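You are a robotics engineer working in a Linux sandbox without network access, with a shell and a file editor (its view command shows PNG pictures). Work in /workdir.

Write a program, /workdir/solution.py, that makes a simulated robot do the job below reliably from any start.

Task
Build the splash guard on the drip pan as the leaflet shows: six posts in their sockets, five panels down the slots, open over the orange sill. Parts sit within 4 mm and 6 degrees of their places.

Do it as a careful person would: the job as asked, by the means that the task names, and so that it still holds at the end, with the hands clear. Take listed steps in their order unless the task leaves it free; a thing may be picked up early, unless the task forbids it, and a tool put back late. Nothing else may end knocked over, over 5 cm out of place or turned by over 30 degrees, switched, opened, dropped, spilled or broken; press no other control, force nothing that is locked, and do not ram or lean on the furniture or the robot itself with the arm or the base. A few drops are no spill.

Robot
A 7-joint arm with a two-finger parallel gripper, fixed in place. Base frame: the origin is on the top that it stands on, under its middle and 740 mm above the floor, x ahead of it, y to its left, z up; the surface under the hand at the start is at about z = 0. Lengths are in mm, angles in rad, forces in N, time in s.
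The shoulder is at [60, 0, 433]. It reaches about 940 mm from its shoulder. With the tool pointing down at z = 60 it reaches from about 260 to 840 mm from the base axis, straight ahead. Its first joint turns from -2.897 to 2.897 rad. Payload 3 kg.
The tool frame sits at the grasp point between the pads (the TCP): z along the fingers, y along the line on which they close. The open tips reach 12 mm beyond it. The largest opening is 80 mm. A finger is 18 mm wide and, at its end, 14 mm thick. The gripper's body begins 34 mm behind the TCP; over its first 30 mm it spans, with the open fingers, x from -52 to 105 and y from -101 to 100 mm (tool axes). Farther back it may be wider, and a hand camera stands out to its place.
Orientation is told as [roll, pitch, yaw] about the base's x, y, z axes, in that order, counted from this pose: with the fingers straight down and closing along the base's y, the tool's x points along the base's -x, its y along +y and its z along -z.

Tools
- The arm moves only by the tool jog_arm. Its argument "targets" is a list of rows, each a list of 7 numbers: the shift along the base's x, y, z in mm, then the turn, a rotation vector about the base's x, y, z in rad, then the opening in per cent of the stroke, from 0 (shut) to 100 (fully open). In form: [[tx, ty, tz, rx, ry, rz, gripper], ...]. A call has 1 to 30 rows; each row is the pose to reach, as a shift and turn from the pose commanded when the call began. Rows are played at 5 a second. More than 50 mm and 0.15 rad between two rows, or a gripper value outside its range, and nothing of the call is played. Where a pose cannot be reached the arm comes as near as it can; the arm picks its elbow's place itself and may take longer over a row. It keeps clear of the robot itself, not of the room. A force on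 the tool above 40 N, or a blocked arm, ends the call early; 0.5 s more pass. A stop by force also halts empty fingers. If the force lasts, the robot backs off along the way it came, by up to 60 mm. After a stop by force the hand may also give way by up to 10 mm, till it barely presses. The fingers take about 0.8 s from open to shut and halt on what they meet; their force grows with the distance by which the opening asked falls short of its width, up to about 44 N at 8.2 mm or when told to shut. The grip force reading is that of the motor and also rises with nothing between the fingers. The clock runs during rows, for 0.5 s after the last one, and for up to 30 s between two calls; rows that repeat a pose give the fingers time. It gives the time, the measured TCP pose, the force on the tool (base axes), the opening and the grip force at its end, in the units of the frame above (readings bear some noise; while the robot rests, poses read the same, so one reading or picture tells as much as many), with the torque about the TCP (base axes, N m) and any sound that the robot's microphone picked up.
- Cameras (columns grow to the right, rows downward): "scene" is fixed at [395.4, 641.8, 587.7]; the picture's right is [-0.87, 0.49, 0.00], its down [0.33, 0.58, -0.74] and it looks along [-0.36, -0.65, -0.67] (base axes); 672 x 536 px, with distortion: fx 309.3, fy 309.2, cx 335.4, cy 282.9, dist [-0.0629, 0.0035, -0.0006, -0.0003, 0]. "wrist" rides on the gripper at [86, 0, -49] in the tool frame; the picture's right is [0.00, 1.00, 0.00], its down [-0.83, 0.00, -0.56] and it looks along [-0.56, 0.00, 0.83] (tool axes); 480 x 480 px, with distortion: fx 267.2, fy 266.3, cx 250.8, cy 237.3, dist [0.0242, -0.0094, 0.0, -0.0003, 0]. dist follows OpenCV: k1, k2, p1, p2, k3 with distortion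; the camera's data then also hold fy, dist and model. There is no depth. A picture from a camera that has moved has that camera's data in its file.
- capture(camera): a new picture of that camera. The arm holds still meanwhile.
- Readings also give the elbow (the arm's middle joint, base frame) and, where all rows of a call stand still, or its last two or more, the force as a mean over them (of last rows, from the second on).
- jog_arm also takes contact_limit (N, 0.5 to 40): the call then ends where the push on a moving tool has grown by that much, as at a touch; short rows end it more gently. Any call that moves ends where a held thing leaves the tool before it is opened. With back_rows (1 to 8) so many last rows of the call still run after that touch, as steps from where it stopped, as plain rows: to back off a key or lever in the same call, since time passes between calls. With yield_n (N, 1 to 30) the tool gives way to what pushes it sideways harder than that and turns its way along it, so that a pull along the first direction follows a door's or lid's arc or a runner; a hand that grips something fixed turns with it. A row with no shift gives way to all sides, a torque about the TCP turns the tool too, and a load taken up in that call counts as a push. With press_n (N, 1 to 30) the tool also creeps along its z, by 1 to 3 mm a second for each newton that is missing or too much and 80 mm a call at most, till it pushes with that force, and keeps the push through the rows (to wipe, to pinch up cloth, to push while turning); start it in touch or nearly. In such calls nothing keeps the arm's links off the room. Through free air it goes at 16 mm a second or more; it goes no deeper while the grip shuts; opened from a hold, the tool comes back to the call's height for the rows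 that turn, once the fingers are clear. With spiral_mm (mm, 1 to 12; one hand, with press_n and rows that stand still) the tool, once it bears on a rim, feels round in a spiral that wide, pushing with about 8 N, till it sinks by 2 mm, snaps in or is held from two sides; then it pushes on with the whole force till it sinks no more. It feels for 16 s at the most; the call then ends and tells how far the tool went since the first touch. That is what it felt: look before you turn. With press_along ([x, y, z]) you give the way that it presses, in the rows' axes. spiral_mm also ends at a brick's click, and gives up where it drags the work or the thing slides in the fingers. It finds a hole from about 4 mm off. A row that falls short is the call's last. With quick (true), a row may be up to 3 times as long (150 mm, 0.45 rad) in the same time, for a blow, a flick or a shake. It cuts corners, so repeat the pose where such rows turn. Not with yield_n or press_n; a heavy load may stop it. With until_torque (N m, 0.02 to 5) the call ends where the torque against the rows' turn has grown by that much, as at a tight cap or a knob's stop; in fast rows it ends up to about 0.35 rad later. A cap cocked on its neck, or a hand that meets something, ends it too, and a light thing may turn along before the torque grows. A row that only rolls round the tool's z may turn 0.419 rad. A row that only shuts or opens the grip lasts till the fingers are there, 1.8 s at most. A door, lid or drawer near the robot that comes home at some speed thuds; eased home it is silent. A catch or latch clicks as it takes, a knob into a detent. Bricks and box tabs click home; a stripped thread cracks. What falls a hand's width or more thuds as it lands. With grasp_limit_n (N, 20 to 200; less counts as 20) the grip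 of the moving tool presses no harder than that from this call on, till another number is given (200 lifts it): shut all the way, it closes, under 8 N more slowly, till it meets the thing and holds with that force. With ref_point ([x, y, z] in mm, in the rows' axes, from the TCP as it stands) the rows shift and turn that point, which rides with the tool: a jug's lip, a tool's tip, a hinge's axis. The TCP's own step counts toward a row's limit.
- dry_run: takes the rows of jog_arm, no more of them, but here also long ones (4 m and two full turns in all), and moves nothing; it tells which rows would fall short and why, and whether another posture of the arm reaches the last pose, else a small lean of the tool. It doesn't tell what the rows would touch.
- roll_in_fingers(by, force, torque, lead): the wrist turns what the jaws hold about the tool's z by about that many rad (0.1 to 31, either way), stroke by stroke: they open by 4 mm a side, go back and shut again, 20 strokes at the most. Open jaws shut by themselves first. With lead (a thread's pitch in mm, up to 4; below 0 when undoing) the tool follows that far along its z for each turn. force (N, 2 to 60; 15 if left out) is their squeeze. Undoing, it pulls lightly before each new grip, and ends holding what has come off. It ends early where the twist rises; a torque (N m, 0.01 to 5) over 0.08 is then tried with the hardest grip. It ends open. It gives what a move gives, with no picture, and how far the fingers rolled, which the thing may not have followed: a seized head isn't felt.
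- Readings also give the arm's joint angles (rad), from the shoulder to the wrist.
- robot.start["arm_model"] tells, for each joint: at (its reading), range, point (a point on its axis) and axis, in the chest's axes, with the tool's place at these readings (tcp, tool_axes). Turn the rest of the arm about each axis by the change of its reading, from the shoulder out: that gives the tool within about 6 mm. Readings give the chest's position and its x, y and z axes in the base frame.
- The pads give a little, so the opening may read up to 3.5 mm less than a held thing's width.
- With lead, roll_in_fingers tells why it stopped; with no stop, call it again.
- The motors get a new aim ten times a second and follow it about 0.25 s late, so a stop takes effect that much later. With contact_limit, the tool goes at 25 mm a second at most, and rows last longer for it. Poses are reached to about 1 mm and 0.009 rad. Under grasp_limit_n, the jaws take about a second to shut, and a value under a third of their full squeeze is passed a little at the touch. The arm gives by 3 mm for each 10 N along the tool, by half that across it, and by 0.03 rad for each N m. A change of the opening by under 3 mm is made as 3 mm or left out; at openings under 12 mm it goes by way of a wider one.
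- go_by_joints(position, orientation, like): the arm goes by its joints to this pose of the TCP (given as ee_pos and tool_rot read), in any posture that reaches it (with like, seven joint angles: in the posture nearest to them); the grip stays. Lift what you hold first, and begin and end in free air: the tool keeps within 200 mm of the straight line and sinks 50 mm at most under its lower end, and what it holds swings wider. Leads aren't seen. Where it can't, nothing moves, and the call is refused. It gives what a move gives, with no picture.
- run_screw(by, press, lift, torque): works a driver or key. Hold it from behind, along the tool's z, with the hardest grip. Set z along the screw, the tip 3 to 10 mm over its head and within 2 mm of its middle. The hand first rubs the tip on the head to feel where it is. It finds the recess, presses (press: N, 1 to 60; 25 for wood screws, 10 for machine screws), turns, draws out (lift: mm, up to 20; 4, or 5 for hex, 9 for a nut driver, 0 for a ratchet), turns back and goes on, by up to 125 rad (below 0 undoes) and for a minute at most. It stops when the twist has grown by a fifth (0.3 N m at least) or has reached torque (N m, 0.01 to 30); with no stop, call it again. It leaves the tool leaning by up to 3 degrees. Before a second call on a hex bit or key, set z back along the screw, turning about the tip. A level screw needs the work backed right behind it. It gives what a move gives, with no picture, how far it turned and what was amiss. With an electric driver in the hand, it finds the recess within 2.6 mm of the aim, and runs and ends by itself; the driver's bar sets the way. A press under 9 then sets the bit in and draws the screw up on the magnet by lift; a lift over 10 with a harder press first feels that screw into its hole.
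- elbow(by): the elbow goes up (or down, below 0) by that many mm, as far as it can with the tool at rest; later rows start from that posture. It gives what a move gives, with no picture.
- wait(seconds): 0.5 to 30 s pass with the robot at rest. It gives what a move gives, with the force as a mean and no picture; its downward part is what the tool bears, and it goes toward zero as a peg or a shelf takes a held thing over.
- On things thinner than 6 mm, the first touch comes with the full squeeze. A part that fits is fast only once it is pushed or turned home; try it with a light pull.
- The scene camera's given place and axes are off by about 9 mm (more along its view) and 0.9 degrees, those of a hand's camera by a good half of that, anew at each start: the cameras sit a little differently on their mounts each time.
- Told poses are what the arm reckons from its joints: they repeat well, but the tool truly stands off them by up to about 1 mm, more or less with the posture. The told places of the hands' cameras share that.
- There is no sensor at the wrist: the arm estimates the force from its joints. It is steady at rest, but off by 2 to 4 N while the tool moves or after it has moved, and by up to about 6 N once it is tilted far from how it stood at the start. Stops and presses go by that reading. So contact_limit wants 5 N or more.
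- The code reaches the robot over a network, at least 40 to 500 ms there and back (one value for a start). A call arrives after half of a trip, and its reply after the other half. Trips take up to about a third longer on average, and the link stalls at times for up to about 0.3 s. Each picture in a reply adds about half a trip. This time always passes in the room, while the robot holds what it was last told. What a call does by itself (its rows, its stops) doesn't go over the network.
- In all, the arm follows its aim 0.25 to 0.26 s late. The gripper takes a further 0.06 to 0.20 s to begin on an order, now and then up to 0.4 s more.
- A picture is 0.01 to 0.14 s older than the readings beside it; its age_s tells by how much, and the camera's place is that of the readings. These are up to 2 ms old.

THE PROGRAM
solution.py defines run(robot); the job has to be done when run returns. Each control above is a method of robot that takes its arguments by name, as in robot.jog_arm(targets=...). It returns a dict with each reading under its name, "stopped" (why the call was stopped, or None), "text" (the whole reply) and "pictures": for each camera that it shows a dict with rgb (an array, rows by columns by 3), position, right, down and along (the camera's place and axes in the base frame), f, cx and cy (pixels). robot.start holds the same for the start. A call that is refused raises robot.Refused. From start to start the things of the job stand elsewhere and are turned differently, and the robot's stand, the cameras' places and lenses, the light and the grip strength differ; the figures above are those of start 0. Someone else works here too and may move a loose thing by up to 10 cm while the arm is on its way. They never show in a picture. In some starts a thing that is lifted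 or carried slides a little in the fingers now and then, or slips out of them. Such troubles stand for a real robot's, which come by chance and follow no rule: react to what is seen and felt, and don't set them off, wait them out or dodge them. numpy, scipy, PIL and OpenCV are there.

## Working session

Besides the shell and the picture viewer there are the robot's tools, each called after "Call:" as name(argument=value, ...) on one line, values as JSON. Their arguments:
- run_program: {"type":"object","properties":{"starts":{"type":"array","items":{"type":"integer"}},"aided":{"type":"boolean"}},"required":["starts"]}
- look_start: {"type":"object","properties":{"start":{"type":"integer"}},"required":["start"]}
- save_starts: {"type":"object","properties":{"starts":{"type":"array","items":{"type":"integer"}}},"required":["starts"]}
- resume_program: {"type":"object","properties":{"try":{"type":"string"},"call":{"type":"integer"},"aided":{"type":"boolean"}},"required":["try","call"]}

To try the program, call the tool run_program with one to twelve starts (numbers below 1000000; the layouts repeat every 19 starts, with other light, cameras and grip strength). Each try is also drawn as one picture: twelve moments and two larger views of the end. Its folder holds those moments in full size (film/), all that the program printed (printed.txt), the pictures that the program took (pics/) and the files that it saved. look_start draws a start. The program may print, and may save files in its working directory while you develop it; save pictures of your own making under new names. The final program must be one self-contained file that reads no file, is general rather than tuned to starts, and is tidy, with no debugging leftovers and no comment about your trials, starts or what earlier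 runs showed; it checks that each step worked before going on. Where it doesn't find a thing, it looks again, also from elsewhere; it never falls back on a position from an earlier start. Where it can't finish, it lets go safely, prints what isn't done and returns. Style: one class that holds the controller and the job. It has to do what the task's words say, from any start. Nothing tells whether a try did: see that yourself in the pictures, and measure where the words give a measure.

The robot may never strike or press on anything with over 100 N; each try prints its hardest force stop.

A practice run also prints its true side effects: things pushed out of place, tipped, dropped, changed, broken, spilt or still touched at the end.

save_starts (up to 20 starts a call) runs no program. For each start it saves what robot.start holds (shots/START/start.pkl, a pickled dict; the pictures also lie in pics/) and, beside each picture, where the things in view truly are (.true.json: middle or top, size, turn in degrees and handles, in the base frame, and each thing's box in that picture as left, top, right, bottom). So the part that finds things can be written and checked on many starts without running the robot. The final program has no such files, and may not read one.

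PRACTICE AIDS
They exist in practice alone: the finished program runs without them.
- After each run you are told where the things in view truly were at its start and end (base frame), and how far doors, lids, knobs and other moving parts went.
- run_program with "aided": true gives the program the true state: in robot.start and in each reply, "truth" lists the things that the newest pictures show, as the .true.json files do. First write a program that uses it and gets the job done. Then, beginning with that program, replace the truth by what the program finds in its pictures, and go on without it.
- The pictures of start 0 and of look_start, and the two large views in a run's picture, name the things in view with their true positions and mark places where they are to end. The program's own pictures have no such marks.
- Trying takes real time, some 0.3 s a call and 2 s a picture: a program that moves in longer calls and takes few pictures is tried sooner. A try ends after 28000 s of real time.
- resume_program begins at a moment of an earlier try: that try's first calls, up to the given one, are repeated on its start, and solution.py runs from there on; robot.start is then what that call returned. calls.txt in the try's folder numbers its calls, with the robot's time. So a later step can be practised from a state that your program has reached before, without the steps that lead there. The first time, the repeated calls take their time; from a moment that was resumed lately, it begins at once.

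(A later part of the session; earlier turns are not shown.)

```bash
cd /workdir && cmp solution.py final_v6.py && echo same && wc -l solution.py && cat dev/check.py && python3 dev/check.py <<'EOF'
1066 362 -56 -59|292 60 66 121;297 -174 66 -119;432 -171 66 -179;227 -59 66 -179;427 63 66 -59;497 -53 66 1;462 6 72 -59;359 61 72 1;259 1 72 62;364 -172 72 -179;465 -112 72 -119
1067 451 -282 -111|365 -178 66 9;318 -304 66 -171;403 -409 66 129;499 -156 66 -171;584 -260 66 -111;536 -387 66 -51;542 -208 72 -51;432 -167 72 -170;560 -324 72 -111;361 -357 72 -51;469 -398 72 -171
1068 405 -215 -7|486 -107 66 54;539 -231 66 -126;459 -340 66 173;352 -92 66 113;271 -199 66 53;324 -323 66 -127;419 -100 72 173;513 -169 72 -67;311 -146 72 -127;297 -261 72 113;499 -286 72 -127
1069 335 -186 97|443 -105 66 157;460 -238 66 -143;352 -320 66 157;318 -52 66 97;210 -133 66 37;227 -267 66 98;380 -78 72 -23;264 -93 72 37;218 -200 72 97;406 -279 72 -143;290 -294 72 157
1070 444 60 46|313 92 66 46;351 -38 66 106;482 -70 66 166;407 190 66 -14;538 157 66 -74;576 27 66 -14;360 140 72 -134;474 173 72 -14;333 26 72 -74;557 92 72 -74;417 -54 72 166
1071 402 -186 -2|473 -72 66 58;537 -191 66 -122;466 -305 66 178;338 -67 66 119;267 -181 66 178;331 -300 66 -122;407 -69 72 178;506 -132 72 -62;302 -125 72 -122;299 -241 72 118;502 -248 72 -122
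1072 477 152 -64|342 162 66 56;401 40 66 116;536 31 66 175;418 274 66 -124;553 264 66 -64;612 143 66 -4;380 218 72 56;486 269 72 -4;583 203 72 -64;469 35 72 -4;574 87 72 -124
1073 484 162 -154|493 296 66 -154;605 221 66 -94;597 87 66 -154;372 237 66 146;363 102 66 -154;475 27 66 -94;367 169 72 -94;550 259 72 -34;420 63 72 -34;601 153 72 -94;536 56 72 -154
1074 356 -238 -95|245 -161 66 25;233 -295 66 85;344 -373 66 145;368 -104 66 85;479 -181 66 -95;466 -316 66 -35;424 -143 72 -35;473 -249 72 -95;307 -132 72 25;289 -335 72 145;406 -345 72 -155
1075 529 83 -135|494 213 66 -135;625 178 66 165;660 48 66 -135;399 118 66 165;434 -13 66 -135;564 -48 66 -75;560 195 72 -15;500 -31 72 165;417 52 72 -75;642 113 72 -75;611 -1 72 -135
1076 495 64 33|488 200 66 -147;608 137 66 153;615 2 66 -147;374 126 66 153;381 -9 66 -147;501 -70 66 -87;431 163 72 -147;549 168 72 -27;378 59 72 -87;440 -40 72 153;611 69 72 -87
1077 498 153 52|364 172 66 51;414 47 66 -128;548 28 66 172;447 278 66 -128;581 260 66 -68;631 135 66 -8;405 225 72 -128;515 269 72 -8;389 110 72 -68;606 197 72 -68;482 38 72 -8
EOF
```

```text
same
2051 solution.py
"""stdin: per line 'start panx pany panyaw | x y z yaw ... (6 posts, 5 panels)'"""
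import sys,numpy as np
for l in sys.stdin:
    if not l.strip(): continue
    a,b=l.split('|'); s,px,py,yw=map(float,a.split()); P=np.array(b.replace(';',' ').split(),float).reshape(-1,4)
    ang=yw+300+60*np.arange(6); S=px+1j*py+135*np.exp(1j*np.radians(ang)); M=(S[:-1]+S[1:])/2
    out=[]
    for parts,seats,yaws,sym,z in ((P[:6],S,ang,120,66),(P[6:],M,ang[:-1]+120,180,72)):
        D=np.abs((parts[:,0]+1j*parts[:,1])[:,None]-seats); k=D.argmin(1)
        out.append(f"{len(set(k))} seats, {np.hypot(D.min(1),parts[:,2]-z).max():.1f} mm, {np.abs((parts[:,3]-yaws[k]+sym/2)%sym-sym/2).max():.0f} deg")
    print(int(s),'posts:',out[0],'| panels:',out[1])
1066 posts: 6 seats, 1.0 mm, 0 deg | panels: 5 seats, 1.8 mm, 1 deg
1067 posts: 6 seats, 1.4 mm, 0 deg | panels: 5 seats, 1.7 mm, 1 deg
1068 posts: 6 seats, 1.4 mm, 1 deg | panels: 5 seats, 1.5 mm, 0 deg
1069 posts: 6 seats, 1.0 mm, 1 deg | panels: 5 seats, 1.0 mm, 0 deg
1070 posts: 6 seats, 1.2 mm, 0 deg | panels: 5 seats, 2.3 mm, 0 deg
1071 posts: 6 seats, 0.7 mm, 1 deg | panels: 5 seats, 1.3 mm, 0 deg
1072 posts: 6 seats, 0.7 mm, 1 deg | panels: 5 seats, 1.0 mm, 0 deg
1073 posts: 6 seats, 1.2 mm, 0 deg | panels: 5 seats, 2.5 mm, 0 deg
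1074 posts: 6 seats, 0.8 mm, 0 deg | panels: 5 seats, 1.2 mm, 0 deg
1075 posts: 6 seats, 0.7 mm, 0 deg | panels: 5 seats, 1.7 mm, 0 deg
1076 posts: 6 seats, 1.3 mm, 0 deg | panels: 5 seats, 1.9 mm, 0 deg
1077 posts: 6 seats, 1.0 mm, 1 deg | panels: 5 seats, 1.0 mm, 0 deg
```

Call:
run_program(starts=[1078,1079,1080,1081,1082,1083,1084])

```text
start 1078: the program ran to its end; ended at 400 s after 244 calls; force stops 0; side effects: none; picture: runs/098_start1078/film.png
truly, at the start (base frame, mm): hexagonal drip pan middle [384.0, 73.0, 27.0], turned -54.0 degrees; slotted corner post middle [685.0, 310.0, 60.0], turned -135.0 degrees; slotted corner post middle [639.0, 264.0, 60.0], turned -110.0 degrees; slotted corner post middle [593.0, 218.0, 60.0], turned -85.0 degrees; slotted corner post middle [748.0, 246.0, 60.0], turned -60.0 degrees; slotted corner post middle [702.0, 200.0, 60.0], turned -35.0 degrees; slotted corner post middle [656.0, 154.0, 60.0], turned -10.0 degrees; guard panel middle [209.0, -163.0, 48.0], turned -135.0 degrees; guard panel middle [243.0, -197.0, 48.0], turned -135.0 degrees; guard panel middle [277.0, -231.0, 48.0], turned -135.0 degrees; guard panel middle [311.0, -265.0, 48.0], turned -135.0 degrees; splash guard kit board middle [458.0, 13.0, 14.0], turned -135.0 degrees
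truly, at the end (base frame, mm): hexagonal drip pan middle [384.0, 73.0, 27.0], turned -54.0 degrees; slotted corner post middle [250.0, 60.0, 66.0], turned 66.0 degrees; slotted corner post middle [328.0, -50.0, 66.0], turned 126.0 degrees; slotted corner post middle [463.0, -37.0, 66.0], turned -175.0 degrees; slotted corner post middle [306.0, 183.0, 66.0], turned -114.0 degrees; slotted corner post middle [440.0, 196.0, 66.0], turned -55.0 degrees; slotted corner post middle [519.0, 86.0, 66.0], turned 6.0 degrees; guard panel middle [373.0, 189.0, 72.0], turned -175.0 degrees; guard panel middle [480.0, 140.0, 72.0], turned -54.0 degrees; guard panel middle [277.0, 121.0, 72.0], turned -114.0 degrees; guard panel middle [395.0, -43.0, 72.0], turned -174.0 degrees; guard panel middle [491.0, 24.0, 72.0], turned -115.0 degrees; splash guard kit board middle [458.0, 13.0, 14.0], turned -135.0 degrees
The splash guard is built.

start 1079: the program ran to its end; ended at 414 s after 282 calls; force stops 0; side effects: none; picture: runs/098_start1079/film.png
truly, at the start (base frame, mm): hexagonal drip pan middle [486.0, 165.0, 27.0], turned 123.0 degrees; slotted corner post middle [755.0, 380.0, 60.0], turned -135.0 degrees; slotted corner post middle [709.0, 335.0, 60.0], turned -110.0 degrees; slotted corner post middle [663.0, 289.0, 60.0], turned -85.0 degrees; slotted corner post middle [819.0, 317.0, 60.0], turned -60.0 degrees; slotted corner post middle [773.0, 271.0, 60.0], turned -35.0 degrees; slotted corner post middle [727.0, 225.0, 60.0], turned -10.0 degrees; guard panel middle [246.0, -58.0, 48.0], turned -135.0 degrees; guard panel middle [280.0, -92.0, 48.0], turned -135.0 degrees; guard panel middle [314.0, -126.0, 48.0], turned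 -135.0 degrees; guard panel middle [348.0, -160.0, 48.0], turned -135.0 degrees; guard panel middle [382.0, -194.0, 48.0], turned -135.0 degrees
truly, at the end (base frame, mm): hexagonal drip pan middle [487.0, 166.0, 27.0], turned 123.0 degrees; slotted corner post middle [352.0, 160.0, 66.0], turned 63.0 degrees; slotted corner post middle [425.0, 47.0, 66.0], turned -118.0 degrees; slotted corner post middle [559.0, 52.0, 66.0], turned -57.0 degrees; slotted corner post middle [414.0, 280.0, 66.0], turned -117.0 degrees; slotted corner post middle [549.0, 286.0, 66.0], turned -57.0 degrees; slotted corner post middle [622.0, 172.0, 66.0], turned 2.0 degrees; guard panel middle [383.0, 221.0, 72.0], turned -117.0 degrees; guard panel middle [483.0, 283.0, 72.0], turned 3.0 degrees; guard panel middle [388.0, 104.0, 72.0], turned -58.0 degrees; guard panel middle [492.0, 49.0, 72.0], turned 2.0 degrees; guard panel middle [591.0, 112.0, 72.0], turned -118.0 degrees; splash guard kit board middle [529.0, 83.0, 14.0], turned -135.0 degrees; splash guard leaflet middle [718.0, -106.0, 133.0], turned -135.0 degrees
Setback: stopped in row 4: the held thing left the tool; the commanded pose is now the measured one.
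The splash guard is built.

start 1080: the program ran to its end; ended at 382 s after 234 calls; force stops 0; side effects: none; picture: runs/098_start1080/film.png
truly, at the start (base frame, mm): hexagonal drip pan middle [433.0, -197.0, 27.0], turned 87.0 degrees; slotted corner post middle [803.0, -265.0, 60.0], turned 180.0 degrees; slotted corner post middle [738.0, -265.0, 60.0], turned -155.0 degrees; slotted corner post middle [673.0, -265.0, 60.0], turned -130.0 degrees; slotted corner post middle [803.0, -355.0, 60.0], turned -105.0 degrees; slotted corner post middle [738.0, -355.0, 60.0], turned -80.0 degrees; slotted corner post middle [673.0, -355.0, 60.0], turned -55.0 degrees; guard panel middle [133.0, -215.0, 48.0], turned 180.0 degrees; guard panel middle [133.0, -263.0, 48.0], turned 180.0 degrees; guard panel middle [133.0, -311.0, 48.0], turned 180.0 degrees; guard panel middle [133.0, -359.0, 48.0], turned 180.0 degrees; guard panel middle [133.0, -407.0, 48.0], turned 180.0 degrees; splash guard kit board middle [433.0, -315.0, 14.0], turned 180.0 degrees
truly, at the end (base frame, mm): hexagonal drip pan middle [432.0, -198.0, 27.0], turned 87.0 degrees; slotted corner post middle [319.0, -125.0, 66.0], turned 27.0 degrees; slotted corner post middle [312.0, -260.0, 66.0], turned -153.0 degrees; slotted corner post middle [426.0, -333.0, 66.0], turned -93.0 degrees; slotted corner post middle [439.0, -63.0, 66.0], turned 87.0 degrees; slotted corner post middle [552.0, -136.0, 66.0], turned -93.0 degrees; slotted corner post middle [546.0, -271.0, 66.0], turned -33.0 degrees; guard panel middle [496.0, -100.0, 72.0], turned -33.0 degrees; guard panel middle [378.0, -95.0, 72.0], turned -153.0 degrees; guard panel middle [316.0, -193.0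, 72.0], turned -93.0 degrees; guard panel middle [369.0, -297.0, 72.0], turned -33.0 degrees; guard panel middle [486.0, -303.0, 72.0], turned -153.0 degrees; splash guard kit board middle [433.0, -315.0, 14.0], turned 180.0 degrees; splash guard leaflet middle [433.0, -583.0, 133.0], turned 180.0 degrees
The splash guard is built.

start 1081: the program ran to its end; ended at 354 s after 233 calls; force stops 0; side effects: none; picture: runs/098_start1081/film.png
truly, at the start (base frame, mm): hexagonal drip pan middle [479.0, 174.0, 27.0], turned -67.0 degrees; slotted corner post middle [755.0, 380.0, 60.0], turned -135.0 degrees; slotted corner post middle [709.0, 334.0, 60.0], turned -110.0 degrees; slotted corner post middle [663.0, 288.0, 60.0], turned -85.0 degrees; slotted corner post middle [819.0, 317.0, 60.0], turned -60.0 degrees; slotted corner post middle [773.0, 271.0, 60.0], turned -35.0 degrees; slotted corner post middle [727.0, 225.0, 60.0], turned -10.0 degrees; guard panel middle [246.0, -58.0, 48.0], turned -135.0 degrees; guard panel middle [280.0, -92.0, 48.0], turned -135.0 degrees; guard panel middle [314.0, -126.0, 48.0], turned -135.0 degrees; guard panel middle [348.0, -160.0, 48.0], turned -135.0 degrees; guard panel middle [382.0, -194.0, 48.0], turned -135.0 degrees; splash guard leaflet middle [718.0, -106.0, 133.0], turned -135.0 degrees; splash guard kit board middle [529.0, 83.0, 14.0], turned -135.0 degrees
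truly, at the end (base frame, mm): hexagonal drip pan middle [479.0, 174.0, 27.0], turned -67.0 degrees; slotted corner post middle [346.0, 191.0, 66.0], turned 53.0 degrees; slotted corner post middle [398.0, 66.0, 66.0], turned 113.0 degrees; slotted corner post middle [532.0, 49.0, 66.0], turned 173.0 degrees; slotted corner post middle [427.0, 298.0, 66.0], turned -127.0 degrees; slotted corner post middle [561.0, 281.0, 66.0], turned -67.0 degrees; slotted corner post middle [613.0, 157.0, 66.0], turned -7.0 degrees; guard panel middle [386.0, 244.0, 72.0], turned -127.0 degrees; guard panel middle [495.0, 290.0, 72.0], turned -7.0 degrees; guard panel middle [588.0, 219.0, 72.0], turned -67.0 degrees; guard panel middle [466.0, 57.0, 72.0], turned -7.0 degrees; guard panel middle [572.0, 102.0, 72.0], turned -127.0 degrees; splash guard kit board middle [529.0, 83.0, 14.0], turned -135.0 degrees; splash guard leaflet middle [718.0, -106.0, 133.0], turned -135.0 degrees
The splash guard is built.

start 1082: the program ran to its end; ended at 384 s after 234 calls; force stops 0; side effects: none; picture: runs/098_start1082/film.png
truly, at the start (base frame, mm): hexagonal drip pan middle [451.0, -285.0, 27.0], turned 110.0 degrees; slotted corner post middle [788.0, -262.0, 60.0], turned -180.0 degrees; slotted corner post middle [723.0, -262.0, 60.0], turned -155.0 degrees; slotted corner post middle [658.0, -262.0, 60.0], turned -130.0 degrees; slotted corner post middle [788.0, -352.0, 60.0], turned -105.0 degrees; slotted corner post middle [723.0, -352.0, 60.0], turned -80.0 degrees; slotted corner post middle [658.0, -352.0, 60.0], turned -55.0 degrees; guard panel middle [118.0, -214.0, 48.0], turned -180.0 degrees; guard panel middle [118.0, -262.0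, 48.0], turned -180.0 degrees; guard panel middle [118.0, -310.0, 48.0], turned -180.0 degrees; guard panel middle [118.0, -358.0, 48.0], turned -180.0 degrees; guard panel middle [118.0, -406.0, 48.0], turned -180.0 degrees; splash guard kit board middle [418.0, -313.0, 14.0], turned -180.0 degrees; splash guard leaflet middle [433.0, -583.0, 133.0], turned 180.0 degrees
truly, at the end (base frame, mm): hexagonal drip pan middle [451.0, -285.0, 27.0], turned 110.0 degrees; slotted corner post middle [539.0, -182.0, 66.0], turned 169.0 degrees; slotted corner post middle [584.0, -309.0, 66.0], turned -130.0 degrees; slotted corner post middle [497.0, -412.0, 66.0], turned 170.0 degrees; slotted corner post middle [406.0, -158.0, 66.0], turned 110.0 degrees; slotted corner post middle [318.0, -261.0, 66.0], turned 169.0 degrees; slotted corner post middle [363.0, -388.0, 66.0], turned -130.0 degrees; guard panel middle [473.0, -170.0, 72.0], turned 170.0 degrees; guard panel middle [363.0, -209.0, 72.0], turned -131.0 degrees; guard panel middle [341.0, -325.0, 72.0], turned -71.0 degrees; guard panel middle [540.0, -362.0, 72.0], turned -130.0 degrees; guard panel middle [430.0, -400.0, 72.0], turned 170.0 degrees; splash guard kit board middle [418.0, -313.0, 14.0], turned -180.0 degrees; splash guard leaflet middle [433.0, -583.0, 133.0], turned 180.0 degrees
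The splash guard is built.

start 1083: the program ran to its end; ended at 367 s after 233 calls; force stops 0; side effects: none; picture: runs/098_start1083/film.png
truly, at the start (base frame, mm): hexagonal drip pan middle [407.0, -234.0, 27.0], turned -12.0 degrees; slotted corner post middle [803.0, -265.0, 60.0], turned 180.0 degrees; slotted corner post middle [738.0, -265.0, 60.0], turned -155.0 degrees; slotted corner post middle [673.0, -265.0, 60.0], turned -130.0 degrees; slotted corner post middle [803.0, -355.0, 60.0], turned -105.0 degrees; slotted corner post middle [738.0, -355.0, 60.0], turned -80.0 degrees; slotted corner post middle [673.0, -355.0, 60.0], turned -55.0 degrees; guard panel middle [133.0, -215.0, 48.0], turned 180.0 degrees; guard panel middle [133.0, -263.0, 48.0], turned 180.0 degrees; guard panel middle [133.0, -311.0, 48.0], turned 180.0 degrees; guard panel middle [133.0, -359.0, 48.0], turned 180.0 degrees; guard panel middle [133.0, -407.0, 48.0], turned 180.0 degrees; splash guard kit board middle [433.0, -315.0, 14.0], turned 180.0 degrees
truly, at the end (base frame, mm): hexagonal drip pan middle [407.0, -234.0, 27.0], turned -12.0 degrees; slotted corner post middle [497.0, -134.0, 66.0], turned 48.0 degrees; slotted corner post middle [539.0, -262.0, 66.0], turned -132.0 degrees; slotted corner post middle [449.0, -362.0, 66.0], turned 168.0 degrees; slotted corner post middle [366.0, -106.0, 66.0], turned 108.0 degrees; slotted corner post middle [275.0, -206.0, 66.0], turned 168.0 degrees; slotted corner post middle [317.0, -334.0, 66.0], turned -132.0 degrees; guard panel middle [432.0, -120.0, 72.0], turned -12.0 degrees; guard panel middle [518.0, -197.0, 72.0], turned -72.0 degrees; guard panel middle [320.0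, -156.0, 72.0], turned -132.0 degrees; guard panel middle [296.0, -270.0, 72.0], turned 108.0 degrees; guard panel middle [494.0, -312.0, 72.0], turned -132.0 degrees; splash guard kit board middle [433.0, -315.0, 14.0], turned 180.0 degrees; splash guard leaflet middle [433.0, -583.0, 133.0], turned 180.0 degrees
The splash guard is built.

start 1084: the program ran to its end; ended at 414 s after 251 calls; force stops 0; side effects: none; picture: runs/098_start1084/film.png
truly, at the start (base frame, mm): hexagonal drip pan middle [335.0, -214.0, 27.0], turned -20.0 degrees; slotted corner post middle [703.0, -265.0, 60.0], turned 180.0 degrees; slotted corner post middle [638.0, -265.0, 60.0], turned -155.0 degrees; slotted corner post middle [573.0, -265.0, 60.0], turned -130.0 degrees; slotted corner post middle [703.0, -355.0, 60.0], turned -105.0 degrees; slotted corner post middle [638.0, -355.0, 60.0], turned -80.0 degrees; slotted corner post middle [573.0, -355.0, 60.0], turned -55.0 degrees; guard panel middle [33.0, -215.0, 48.0], turned 180.0 degrees; guard panel middle [33.0, -263.0, 48.0], turned 180.0 degrees; guard panel middle [33.0, -311.0, 48.0], turned 180.0 degrees; guard panel middle [33.0, -359.0, 48.0], turned 180.0 degrees; guard panel middle [33.0, -407.0, 48.0], turned 180.0 degrees; splash guard leaflet middle [333.0, -583.0, 133.0], turned 180.0 degrees; splash guard kit board middle [333.0, -315.0, 14.0], turned 180.0 degrees
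truly, at the end (base frame, mm): hexagonal drip pan middle [335.0, -214.0, 27.0], turned -20.0 degrees; slotted corner post middle [438.0, -126.0, 66.0], turned 160.0 degrees; slotted corner post middle [463.0, -260.0, 66.0], turned -140.0 degrees; slotted corner post middle [360.0, -347.0, 66.0], turned 160.0 degrees; slotted corner post middle [311.0, -81.0, 66.0], turned 101.0 degrees; slotted corner post middle [208.0, -169.0, 66.0], turned 160.0 degrees; slotted corner post middle [233.0, -301.0, 66.0], turned -139.0 degrees; guard panel middle [374.0, -103.0, 72.0], turned -19.0 degrees; guard panel middle [450.0, -192.0, 72.0], turned -80.0 degrees; guard panel middle [259.0, -125.0, 72.0], turned 40.0 degrees; guard panel middle [220.0, -235.0, 72.0], turned 101.0 degrees; guard panel middle [411.0, -304.0, 72.0], turned -140.0 degrees; splash guard kit board middle [333.0, -315.0, 14.0], turned -180.0 degrees; splash guard leaflet middle [333.0, -583.0, 133.0], turned 180.0 degrees
The splash guard is built.
```

```bash
cd /workdir && python3 dev/check.py <<'EOF'
1078 384 73 -54|250 60 66 66;328 -50 66 126;463 -37 66 -175;306 183 66 -114;440 196 66 -55;519 86 66 6;373 189 72 -175;480 140 72 -54;277 121 72 -114;395 -43 72 -174;491 24 72 -115
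1079 487 166 123|352 160 66 63;425 47 66 -118;559 52 66 -57;414 280 66 -117;549 286 66 -57;622 172 66 2;383 221 72 -117;483 283 72 3;388 104 72 -58;492 49 72 2;591 112 72 -118
1080 432 -198 87|319 -125 66 27;312 -260 66 -153;426 -333 66 -93;439 -63 66 87;552 -136 66 -93;546 -271 66 -33;496 -100 72 -33;378 -95 72 -153;316 -193 72 -93;369 -297 72 -33;486 -303 72 -153
1081 479 174 -67|346 191 66 53;398 66 66 113;532 49 66 173;427 298 66 -127;561 281 66 -67;613 157 66 -7;386 244 72 -127;495 290 72 -7;588 219 72 -67;466 57 72 -7;572 102 72 -127
1082 451 -285 110|539 -182 66 169;584 -309 66 -130;497 -412 66 170;406 -158 66 110;318 -261 66 169;363 -388 66 -130;473 -170 72 170;363 -209 72 -131;341 -325 72 -71;540 -362 72 -130;430 -400 72 170
1083 407 -234 -12|497 -134 66 48;539 -262 66 -132;449 -362 66 168;366 -106 66 108;275 -206 66 168;317 -334 66 -132;432 -120 72 -12;518 -197 72 -72;320 -156 72 -132;296 -270 72 108;494 -312 72 -132
1084 335 -214 -20|438 -126 66 160;463 -260 66 -140;360 -347 66 160;311 -81 66 101;208 -169 66 160;233 -301 66 -139;374 -103 72 -19;450 -192 72 -80;259 -125 72 40;220 -235 72 101;411 -304 72 -140
EOF
for d in runs/097_* runs/098_*; do echo "== $d"; cat $d/printed.txt; done
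cmp solution.py final_v6.py && echo same; grep -nE "truth|pickle|open\(|imwrite|np\.load|np\.save" solution.py; grep -nE "^(class|def|import|from) " solution.py
```

```text
1078 posts: 6 seats, 1.6 mm, 1 deg | panels: 5 seats, 2.2 mm, 1 deg
1079 posts: 6 seats, 1.7 mm, 1 deg | panels: 5 seats, 2.1 mm, 1 deg
1080 posts: 6 seats, 1.1 mm, 0 deg | panels: 5 seats, 1.5 mm, 0 deg
1081 posts: 6 seats, 1.1 mm, 0 deg | panels: 5 seats, 1.8 mm, 0 deg
1082 posts: 6 seats, 1.3 mm, 1 deg | panels: 5 seats, 1.9 mm, 1 deg
1083 posts: 6 seats, 0.8 mm, 0 deg | panels: 5 seats, 0.9 mm, 0 deg
1084 posts: 6 seats, 1.6 mm, 1 deg | panels: 5 seats, 1.7 mm, 1 deg
== runs/097_start1066
Setback: stopped in row 4: the held thing left the tool; the commanded pose is now the measured one.
Setback: the held thing left the tool; the commanded pose is now the measured one.
Setback: the elbow would touch the shelf.
The splash guard is built.
== runs/097_start1067
The splash guard is built.
== runs/097_start1068
Setback: stopped in row 4: the held thing left the tool; the commanded pose is now the measured one.
The splash guard is built.
== runs/097_start1069
Setback: stopped in row 4: the held thing left the tool; the commanded pose is now the measured one.
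The splash guard is built.
== runs/097_start1070
Setback: stopped in row 4: the held thing left the tool; the commanded pose is now the measured one.
Setback: stopped in row 4: the held thing left the tool; the commanded pose is now the measured one.
The splash guard is built.
== runs/097_start1071
The splash guard is built.
== runs/097_start1072
Setback: stopped in row 4: the held thing left the tool; the commanded pose is now the measured one.
The splash guard is built.
== runs/097_start1073
The splash guard is built.
== runs/097_start1074
The splash guard is built.
== runs/097_start1075
The splash guard is built.
== runs/097_start1076
The splash guard is built.
== runs/097_start1077
The splash guard is built.
== runs/098_start1078
The splash guard is built.
== runs/098_start1079
Setback: stopped in row 4: the held thing left the tool; the commanded pose is now the measured one.
The splash guard is built.
== runs/098_start1080
The splash guard is built.
== runs/098_start1081
The splash guard is built.
== runs/098_start1082
The splash guard is built.
== runs/098_start1083
The splash guard is built.
== runs/098_start1084
The splash guard is built.
same
2:import math
3:from itertools import islice, product
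4:from types import SimpleNamespace as Record
6:import cv2
7:import numpy as np
8:from scipy import ndimage
9:from scipy.optimize import least_squares, linprog
10:from scipy.spatial.transform import Rotation
71:def turn(vector):
75:def turn_vector(matrix):
79:def turn_between(a, b):
86:def pose(position=(0, 0, 0), rotation=None):
94:def upright(position, yaw):
98:def yaw_of(frame):
102:def heading(angle):
107:def apply(frame, points):
111:def inverse(frame):
115:def shifted(frame, shift):
119:def nudged(frame, change):
124:def between(a, b, share):
130:def gap(a, b):
135:def hand_pose(position, yaw, tilt=0.0):
140:def finger_box(opening):
144:def finger_ends(opening, margin=0.0):
149:def box_distance(points, boxes):
157:def arm_chain(start):
167:def forward(chain, joints):
183:def solve_joints(chain, targets, joints, rounds):
198:def seed_joints(chain, target):
212:def arm_spheres(places, axes):
225:def camera_frame(picture):
230:def make_view(picture, mount=np.eye(4), mount_error=np.zeros(6)):
244:def project(view, points):
256:def in_picture(view, pixels, border=3):
261:def sample(image, pixels):
267:def plan_grid(frame, half_x, half_y, step):
273:def rectify(view, image, grid):
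279:def match(image, template, floor):
287:def peaks(score, spacing, least, most):
297:def outline(points, tangents, outwards):
302:def segment(a, b, outward, count):
307:def arc(radius, angles, height=0.0):
311:def moved(frame, edge):
317:def edge_means(values, edges):
323:def find_edges(view, image, edge, reach, contrast):
349:def fit_edges(view, image, edge, frame, spread, reaches, contrast=2.0):
384:def disc_scores(view, grid, step):
392:def sill_scores(view, frame):
400:def search_pan(view, centre, half, slack, least):
428:def align(model, seen, weights=None):
436:def spot_sockets(view, frame, half):
450:def disc_samples(numbers):
454:def fit_mount(views, frame, least):
495:def post_top_outline():
508:def post_top_template(yaw, step):
517:def spot_post_tops(view, centre, half, most, step=1.0):
530:def fit_post_top(view, frame):
536:def search_holder(views, centre, half):
564:def spot_panel_tops(view, frame, half_x, half_y, most):
588:def fit_panel_top(view, frame):
597:def post_silhouette(eye):
608:def panel_silhouette(eye):
642:def face_silhouette(eye):
648:def fit_held(view, kind, held):
699:def rim_pixels(view, kind, trials, points):
710:def rim_colour(view, kind, image, trials, reach):
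719:def rim_sharpness(view, kind, image, trials, reach):
736:def resting_frames(kind, centre, half, count, random):
747:def askew_frames(kind, rack, count, random):
757:def search_fallen(views, kind, centre, half, hints, is_free, random):
804:def locate_disc(view, frame, half):
816:def locate_post(view, frame, half):
825:def locate_panel(view, frame, half):
834:def shows_pan(view, frame):
840:def standing_posts(view, centre):
845:def standing_panels(view, rack):
857:def post_kind():
873:def panel_kind():
894:def pinched_kind(panels):
904:class Setback(Exception):
908:class OutOfReach(Setback):
912:class GuardBuilder:
2050:def run(robot):
```

View /workdir/runs/098_start1079/film.png

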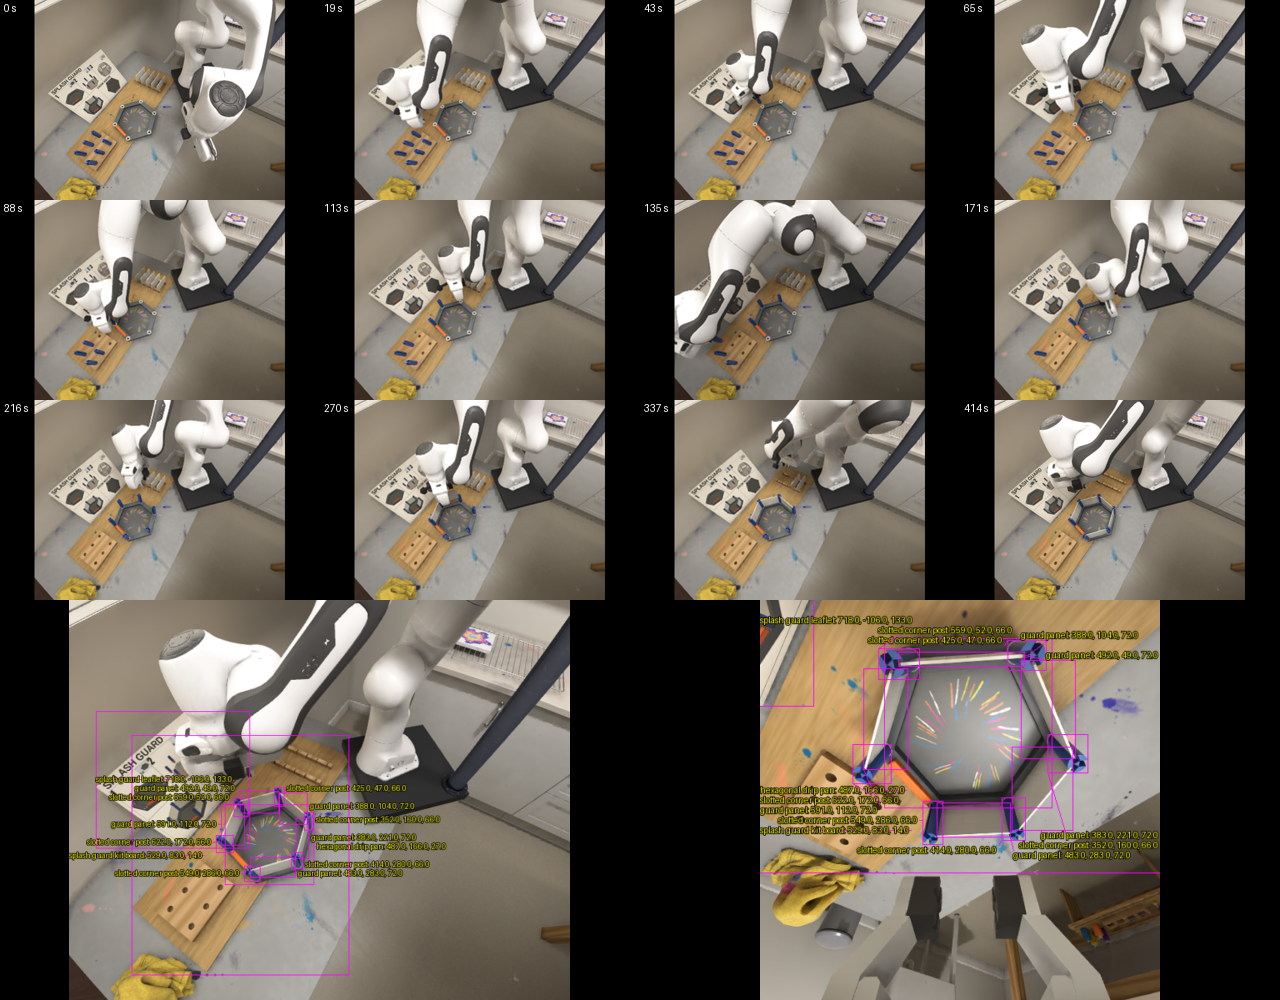

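```bash
cd /workdir && ls runs/098_start1079; for d in runs/*; do printf "%s | %s\n" "$(basename $d)" "$(tail -n1 $d/printed.txt 2>/dev/null | cut -c1-90)"; done | awk -F'|' '{split($1,a,"_"); k=a[1]; n[k]++; s[k]=s[k]" "a[2]; if ($2 ~ /is built/) b[k]++; else f[k]=f[k]" ["$1":"$2"]"} END{for(k in n) print k, (b[k]+0)"/"n[k], (n[k]<=2? s[k]:""), f[k]}' | sort | cut -c1-260
```

```text
calls.txt
film
film.png
pics
printed.txt
solution.py
002 0/1  start11   [002_start11 : move [ 314.  -126.3  188. ] err [-9.7 -5.2 -3.5] [-0.088 -0.085  0.003] F [2.1, 1.3, 0.3] ]
003 0/1  start14   [003_start14 : dict_keys(['stopped', 'text', 'would fall short', 'truth', 'pictures'])]
004 0/1  start14   [004_start14 : 225 -52 60 camz -50 every row is in reach]
005 0/1  start11   [005_start11 : stopped in row 2: the arm was blocked (forearm on something outside); the commanded pose i]
006 0/1  start7   [006_start7 : move [ 330. -200.  200.] err [0.4 0.3 0.1] [ 0.004 -0.002 -0.001] F [0.1, -1.1, 0.3] w 80.]
007 0/1  start11   [007_start11 : ]
008 0/2  start14  start7   [008_start14 :                                                                                           ] [008_start7 :                                                                                           ]
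009 0/3   [009_start11 :                                                                                           ] [009_start14 :                                                                                           ] [009_start2 :                       
010 0/1  start14   [010_start14 : direct ok [234. -74. 221.] [-2.56  0.93  1.55  2.89 -0.65  1.27  0.95] ]
011 0/1  start14   [011_start14 : full like=False ok [404.  84. 324.] [-1.85  0.84  2.03  2.78 -0.92  1.06 -2.7 ] the arm wa]
012 0/3   [012_start14 :                                                                                           ] [012_start2 :                                                                                           ] [012_start6 :                        
013 0/6   [013_start19 :                                                                                           ] [013_start20 :                                                                                           ] [013_start21 :                      
017 0/1  start33   [017_start33 : KeyError: 'wrist']
018 0/1  start33   [018_start33 :   55  --   --   --   --   --  ]
019 0/8   [019_start21 :                                                                                           ] [019_start22 :                                                                                           ] [019_start23 :                      
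020 0/6   [020_start28 :                                                                                           ] [020_start29 :                                                                                           ] [020_start31 :                      
021 0/1  start71   [021_start71 : 58 6 35 [216.01 -87.99  82.  ] [-0.41 -0.41 -0.82] [0.53] would fall short: row 3, 4 (row ]
022 0/1  start29   [022_start29 : turned [  84.4 -310.9  231.6] w 0.0 F [ 0.4 -0.2 -2.4]  ]
023 0/1  start29   [023_start29 : <run_path>.OutOfReach: no posture of the arm gets there]
024 0/1  start29   [024_start29 : up [ -25.4 -359.9   61.6] w 80.0 F [ 0.3 -0.9 -0.3]  ]
025 0/1  start29   [025_start29 : lifted [-135.4 -299.1   74.6] w 0.0 F [ 0.7 -1.  -1.3]  ]
026 0/1  start29   [026_start29 : lifted [-173.7 -436.    52.1] w 0.0 F [ 1.  -0.8  0.3]  ]
027 0/8   [027_start34 :                                                                                           ] [027_start35 :                                                                                           ] [027_start36 :                      
028 0/1  start6   [028_start6 :                                                                                           ]
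029 0/1  start31   [029_start31 :                                                                                           ]
030 0/1  start36   [030_start36 :                                                                                           ]
031 0/1  start21   [031_start21 :                                                                                           ]
032 0/1  start34   [032_start34 :                                                                                           ]
033 0/1  start21   [033_start21 :                                                                                           ]
034 0/1  start21   [034_start21 :                                                                                           ]
035 0/4   [035_start33 :                                                                                           ] [035_start43 :                                                                                           ] [035_start44 :                      
036 0/1  start59   [036_start59 :                                                                                           ]
037 0/1  start43   [037_start43 :                                                                                           ]
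038 0/1  start33   [038_start33 :                                                                                           ]
039 0/3   [039_start38 :                                                                                           ] [039_start49 :                                                                                           ] [039_start55 :                      
040 0/3   [040_start38 :                                                                                           ] [040_start49 :                                                                                           ] [040_start55 :                      
041 0/1  start49   [041_start49 :                                                                                           ]
042 0/1  start49   [042_start49 :                                                                                           ]
043 0/1  start38   [043_start38 :                                                                                           ]
044 0/1  start59   [044_start59 :                                                                                           ]
045 0/1  start59   [045_start59 :                                                                                           ]
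046 0/1  start59   [046_start59 :                                                                                           ]
047 0/1  start59   [047_start59 : Refused: it found no way there; nothing moved]
048 0/1  start59   [048_start59 :   refused it found no way there; nothing moved]
049 0/1  start59   [049_start59 : 7 ['0.01', '(0.01)', '0.00', '(0.01)']]
050 0/1  start59   [050_start59 : (300, 200, 300) 2.97 -1.1 [-0.98  0.17  0.12]]
051 0/8   [051_start100 :                                                                                           ] [051_start101 :                                                                                           ] [051_start102 :                   
052 0/2  start102  start106   [052_start102 :                                                                                           ] [052_start106 :                                                                                           ]
053 0/2  start106  start111   [053_start106 :                                                                                           ] [053_start111 :                                                                                           ]
054 0/1  start111   [054_start111 :                                                                                           ]
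055 0/8   [055_start117 :                                                                                           ] [055_start118 :                                                                                           ] [055_start119 :                   
056 0/12   [056_start125 :                                                                                           ] [056_start126 :                                                                                           ] [056_start127 :                  
057 0/1  start127   [057_start127 :                                                                                           ]
058 0/1  start127   [058_start127 :                                                                                           ]
059 0/1  start127   [059_start127 :                                                                                           ]
060 0/1  start138   [060_start138 :                                                                                           ]
061 0/1  start138   [061_start138 :                                                                                           ]
062 10/10  
063 0/1  start133   [063_start133 :                                                                                           ]
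064 10/10  
065 0/1  start1019   [065_start1019 :                                                                                           ]
066 11/12   [066_start1024 : Not done: not in place: panel 5.]
067 0/1  start1024   [067_start1024 :                                                                                           ]
068 0/1  start1024   [068_start1024 :                                                                                           ]
069 0/1  start1024   [069_start1024 :                                                                                           ]
070 0/1  start1024   [070_start1024 :                                                                                           ]
071 0/1  start1024   [071_start1024 :                                                                                           ]
072 0/1  start1024   [072_start1024 :                                                                                           ]
073 0/1  start1024   [073_start1024 : 0:0.0 80:79.5 76:75.6 80:79.5 60:59.7 80:79.5 40:39.6 80:79.5 20:20.4 80:80.1 10:9.3 80:79]
074 0/1  start1024   [074_start1024 :                                                                                           ]
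075 0/1  start1024   [075_start1024 :                                                                                           ]
076 11/12   [076_start1035 : Not done: not in place: panel 1.]
078 0/2  start1035  start20   [078_start1035 :                                                                                           ] [078_start20 :                                                                                           ]
079 0/1  start1035   [079_start1035 :                                                                                           ]
080 0/1  start20   [080_start20 :                                                                                           ]
081 0/5   [081_start139 :                                                                                           ] [081_start140 :                                                                                           ] [081_start141 :                   
082 11/12   [082_start1045 : Not done: not in place: post 6, panel 2, panel 3, panel 4, panel 5.]
084 0/4   [084_start1043 :                                                                                           ] [084_start1045 :                                                                                           ] [084_start11 :                  
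085 0/8   [085_start143 :                                                                                           ] [085_start144 :                                                                                           ] [085_start145 :                   
086 0/1  start145   [086_start145 :                                                                                           ]
087 11/12   [087_start1054 : Not done: not in place: panel 1, panel 2, panel 3, panel 4, panel 5.]
088 0/1  start1054   [088_start1054 :                                                                                           ]
090 0/1  start1054   [090_start1054 :                                                                                           ]
091 0/1  start1054   [091_start1054 :                                                                                           ]
092 0/1  start1054   [092_start1054 :                                                                                           ]
093 0/1  start1054   [093_start1054 :                                                                                           ]
094 0/8   [094_start153 :                                                                                           ] [094_start154 :                                                                                           ] [094_start157 :                   
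095 0/1  start1054   [095_start1054 :                                                                                           ]
096 0/4   [096_start154 :                                                                                           ] [096_start166 :                                                                                           ] [096_start172 :                   
097 12/12  
098 7/7  
```

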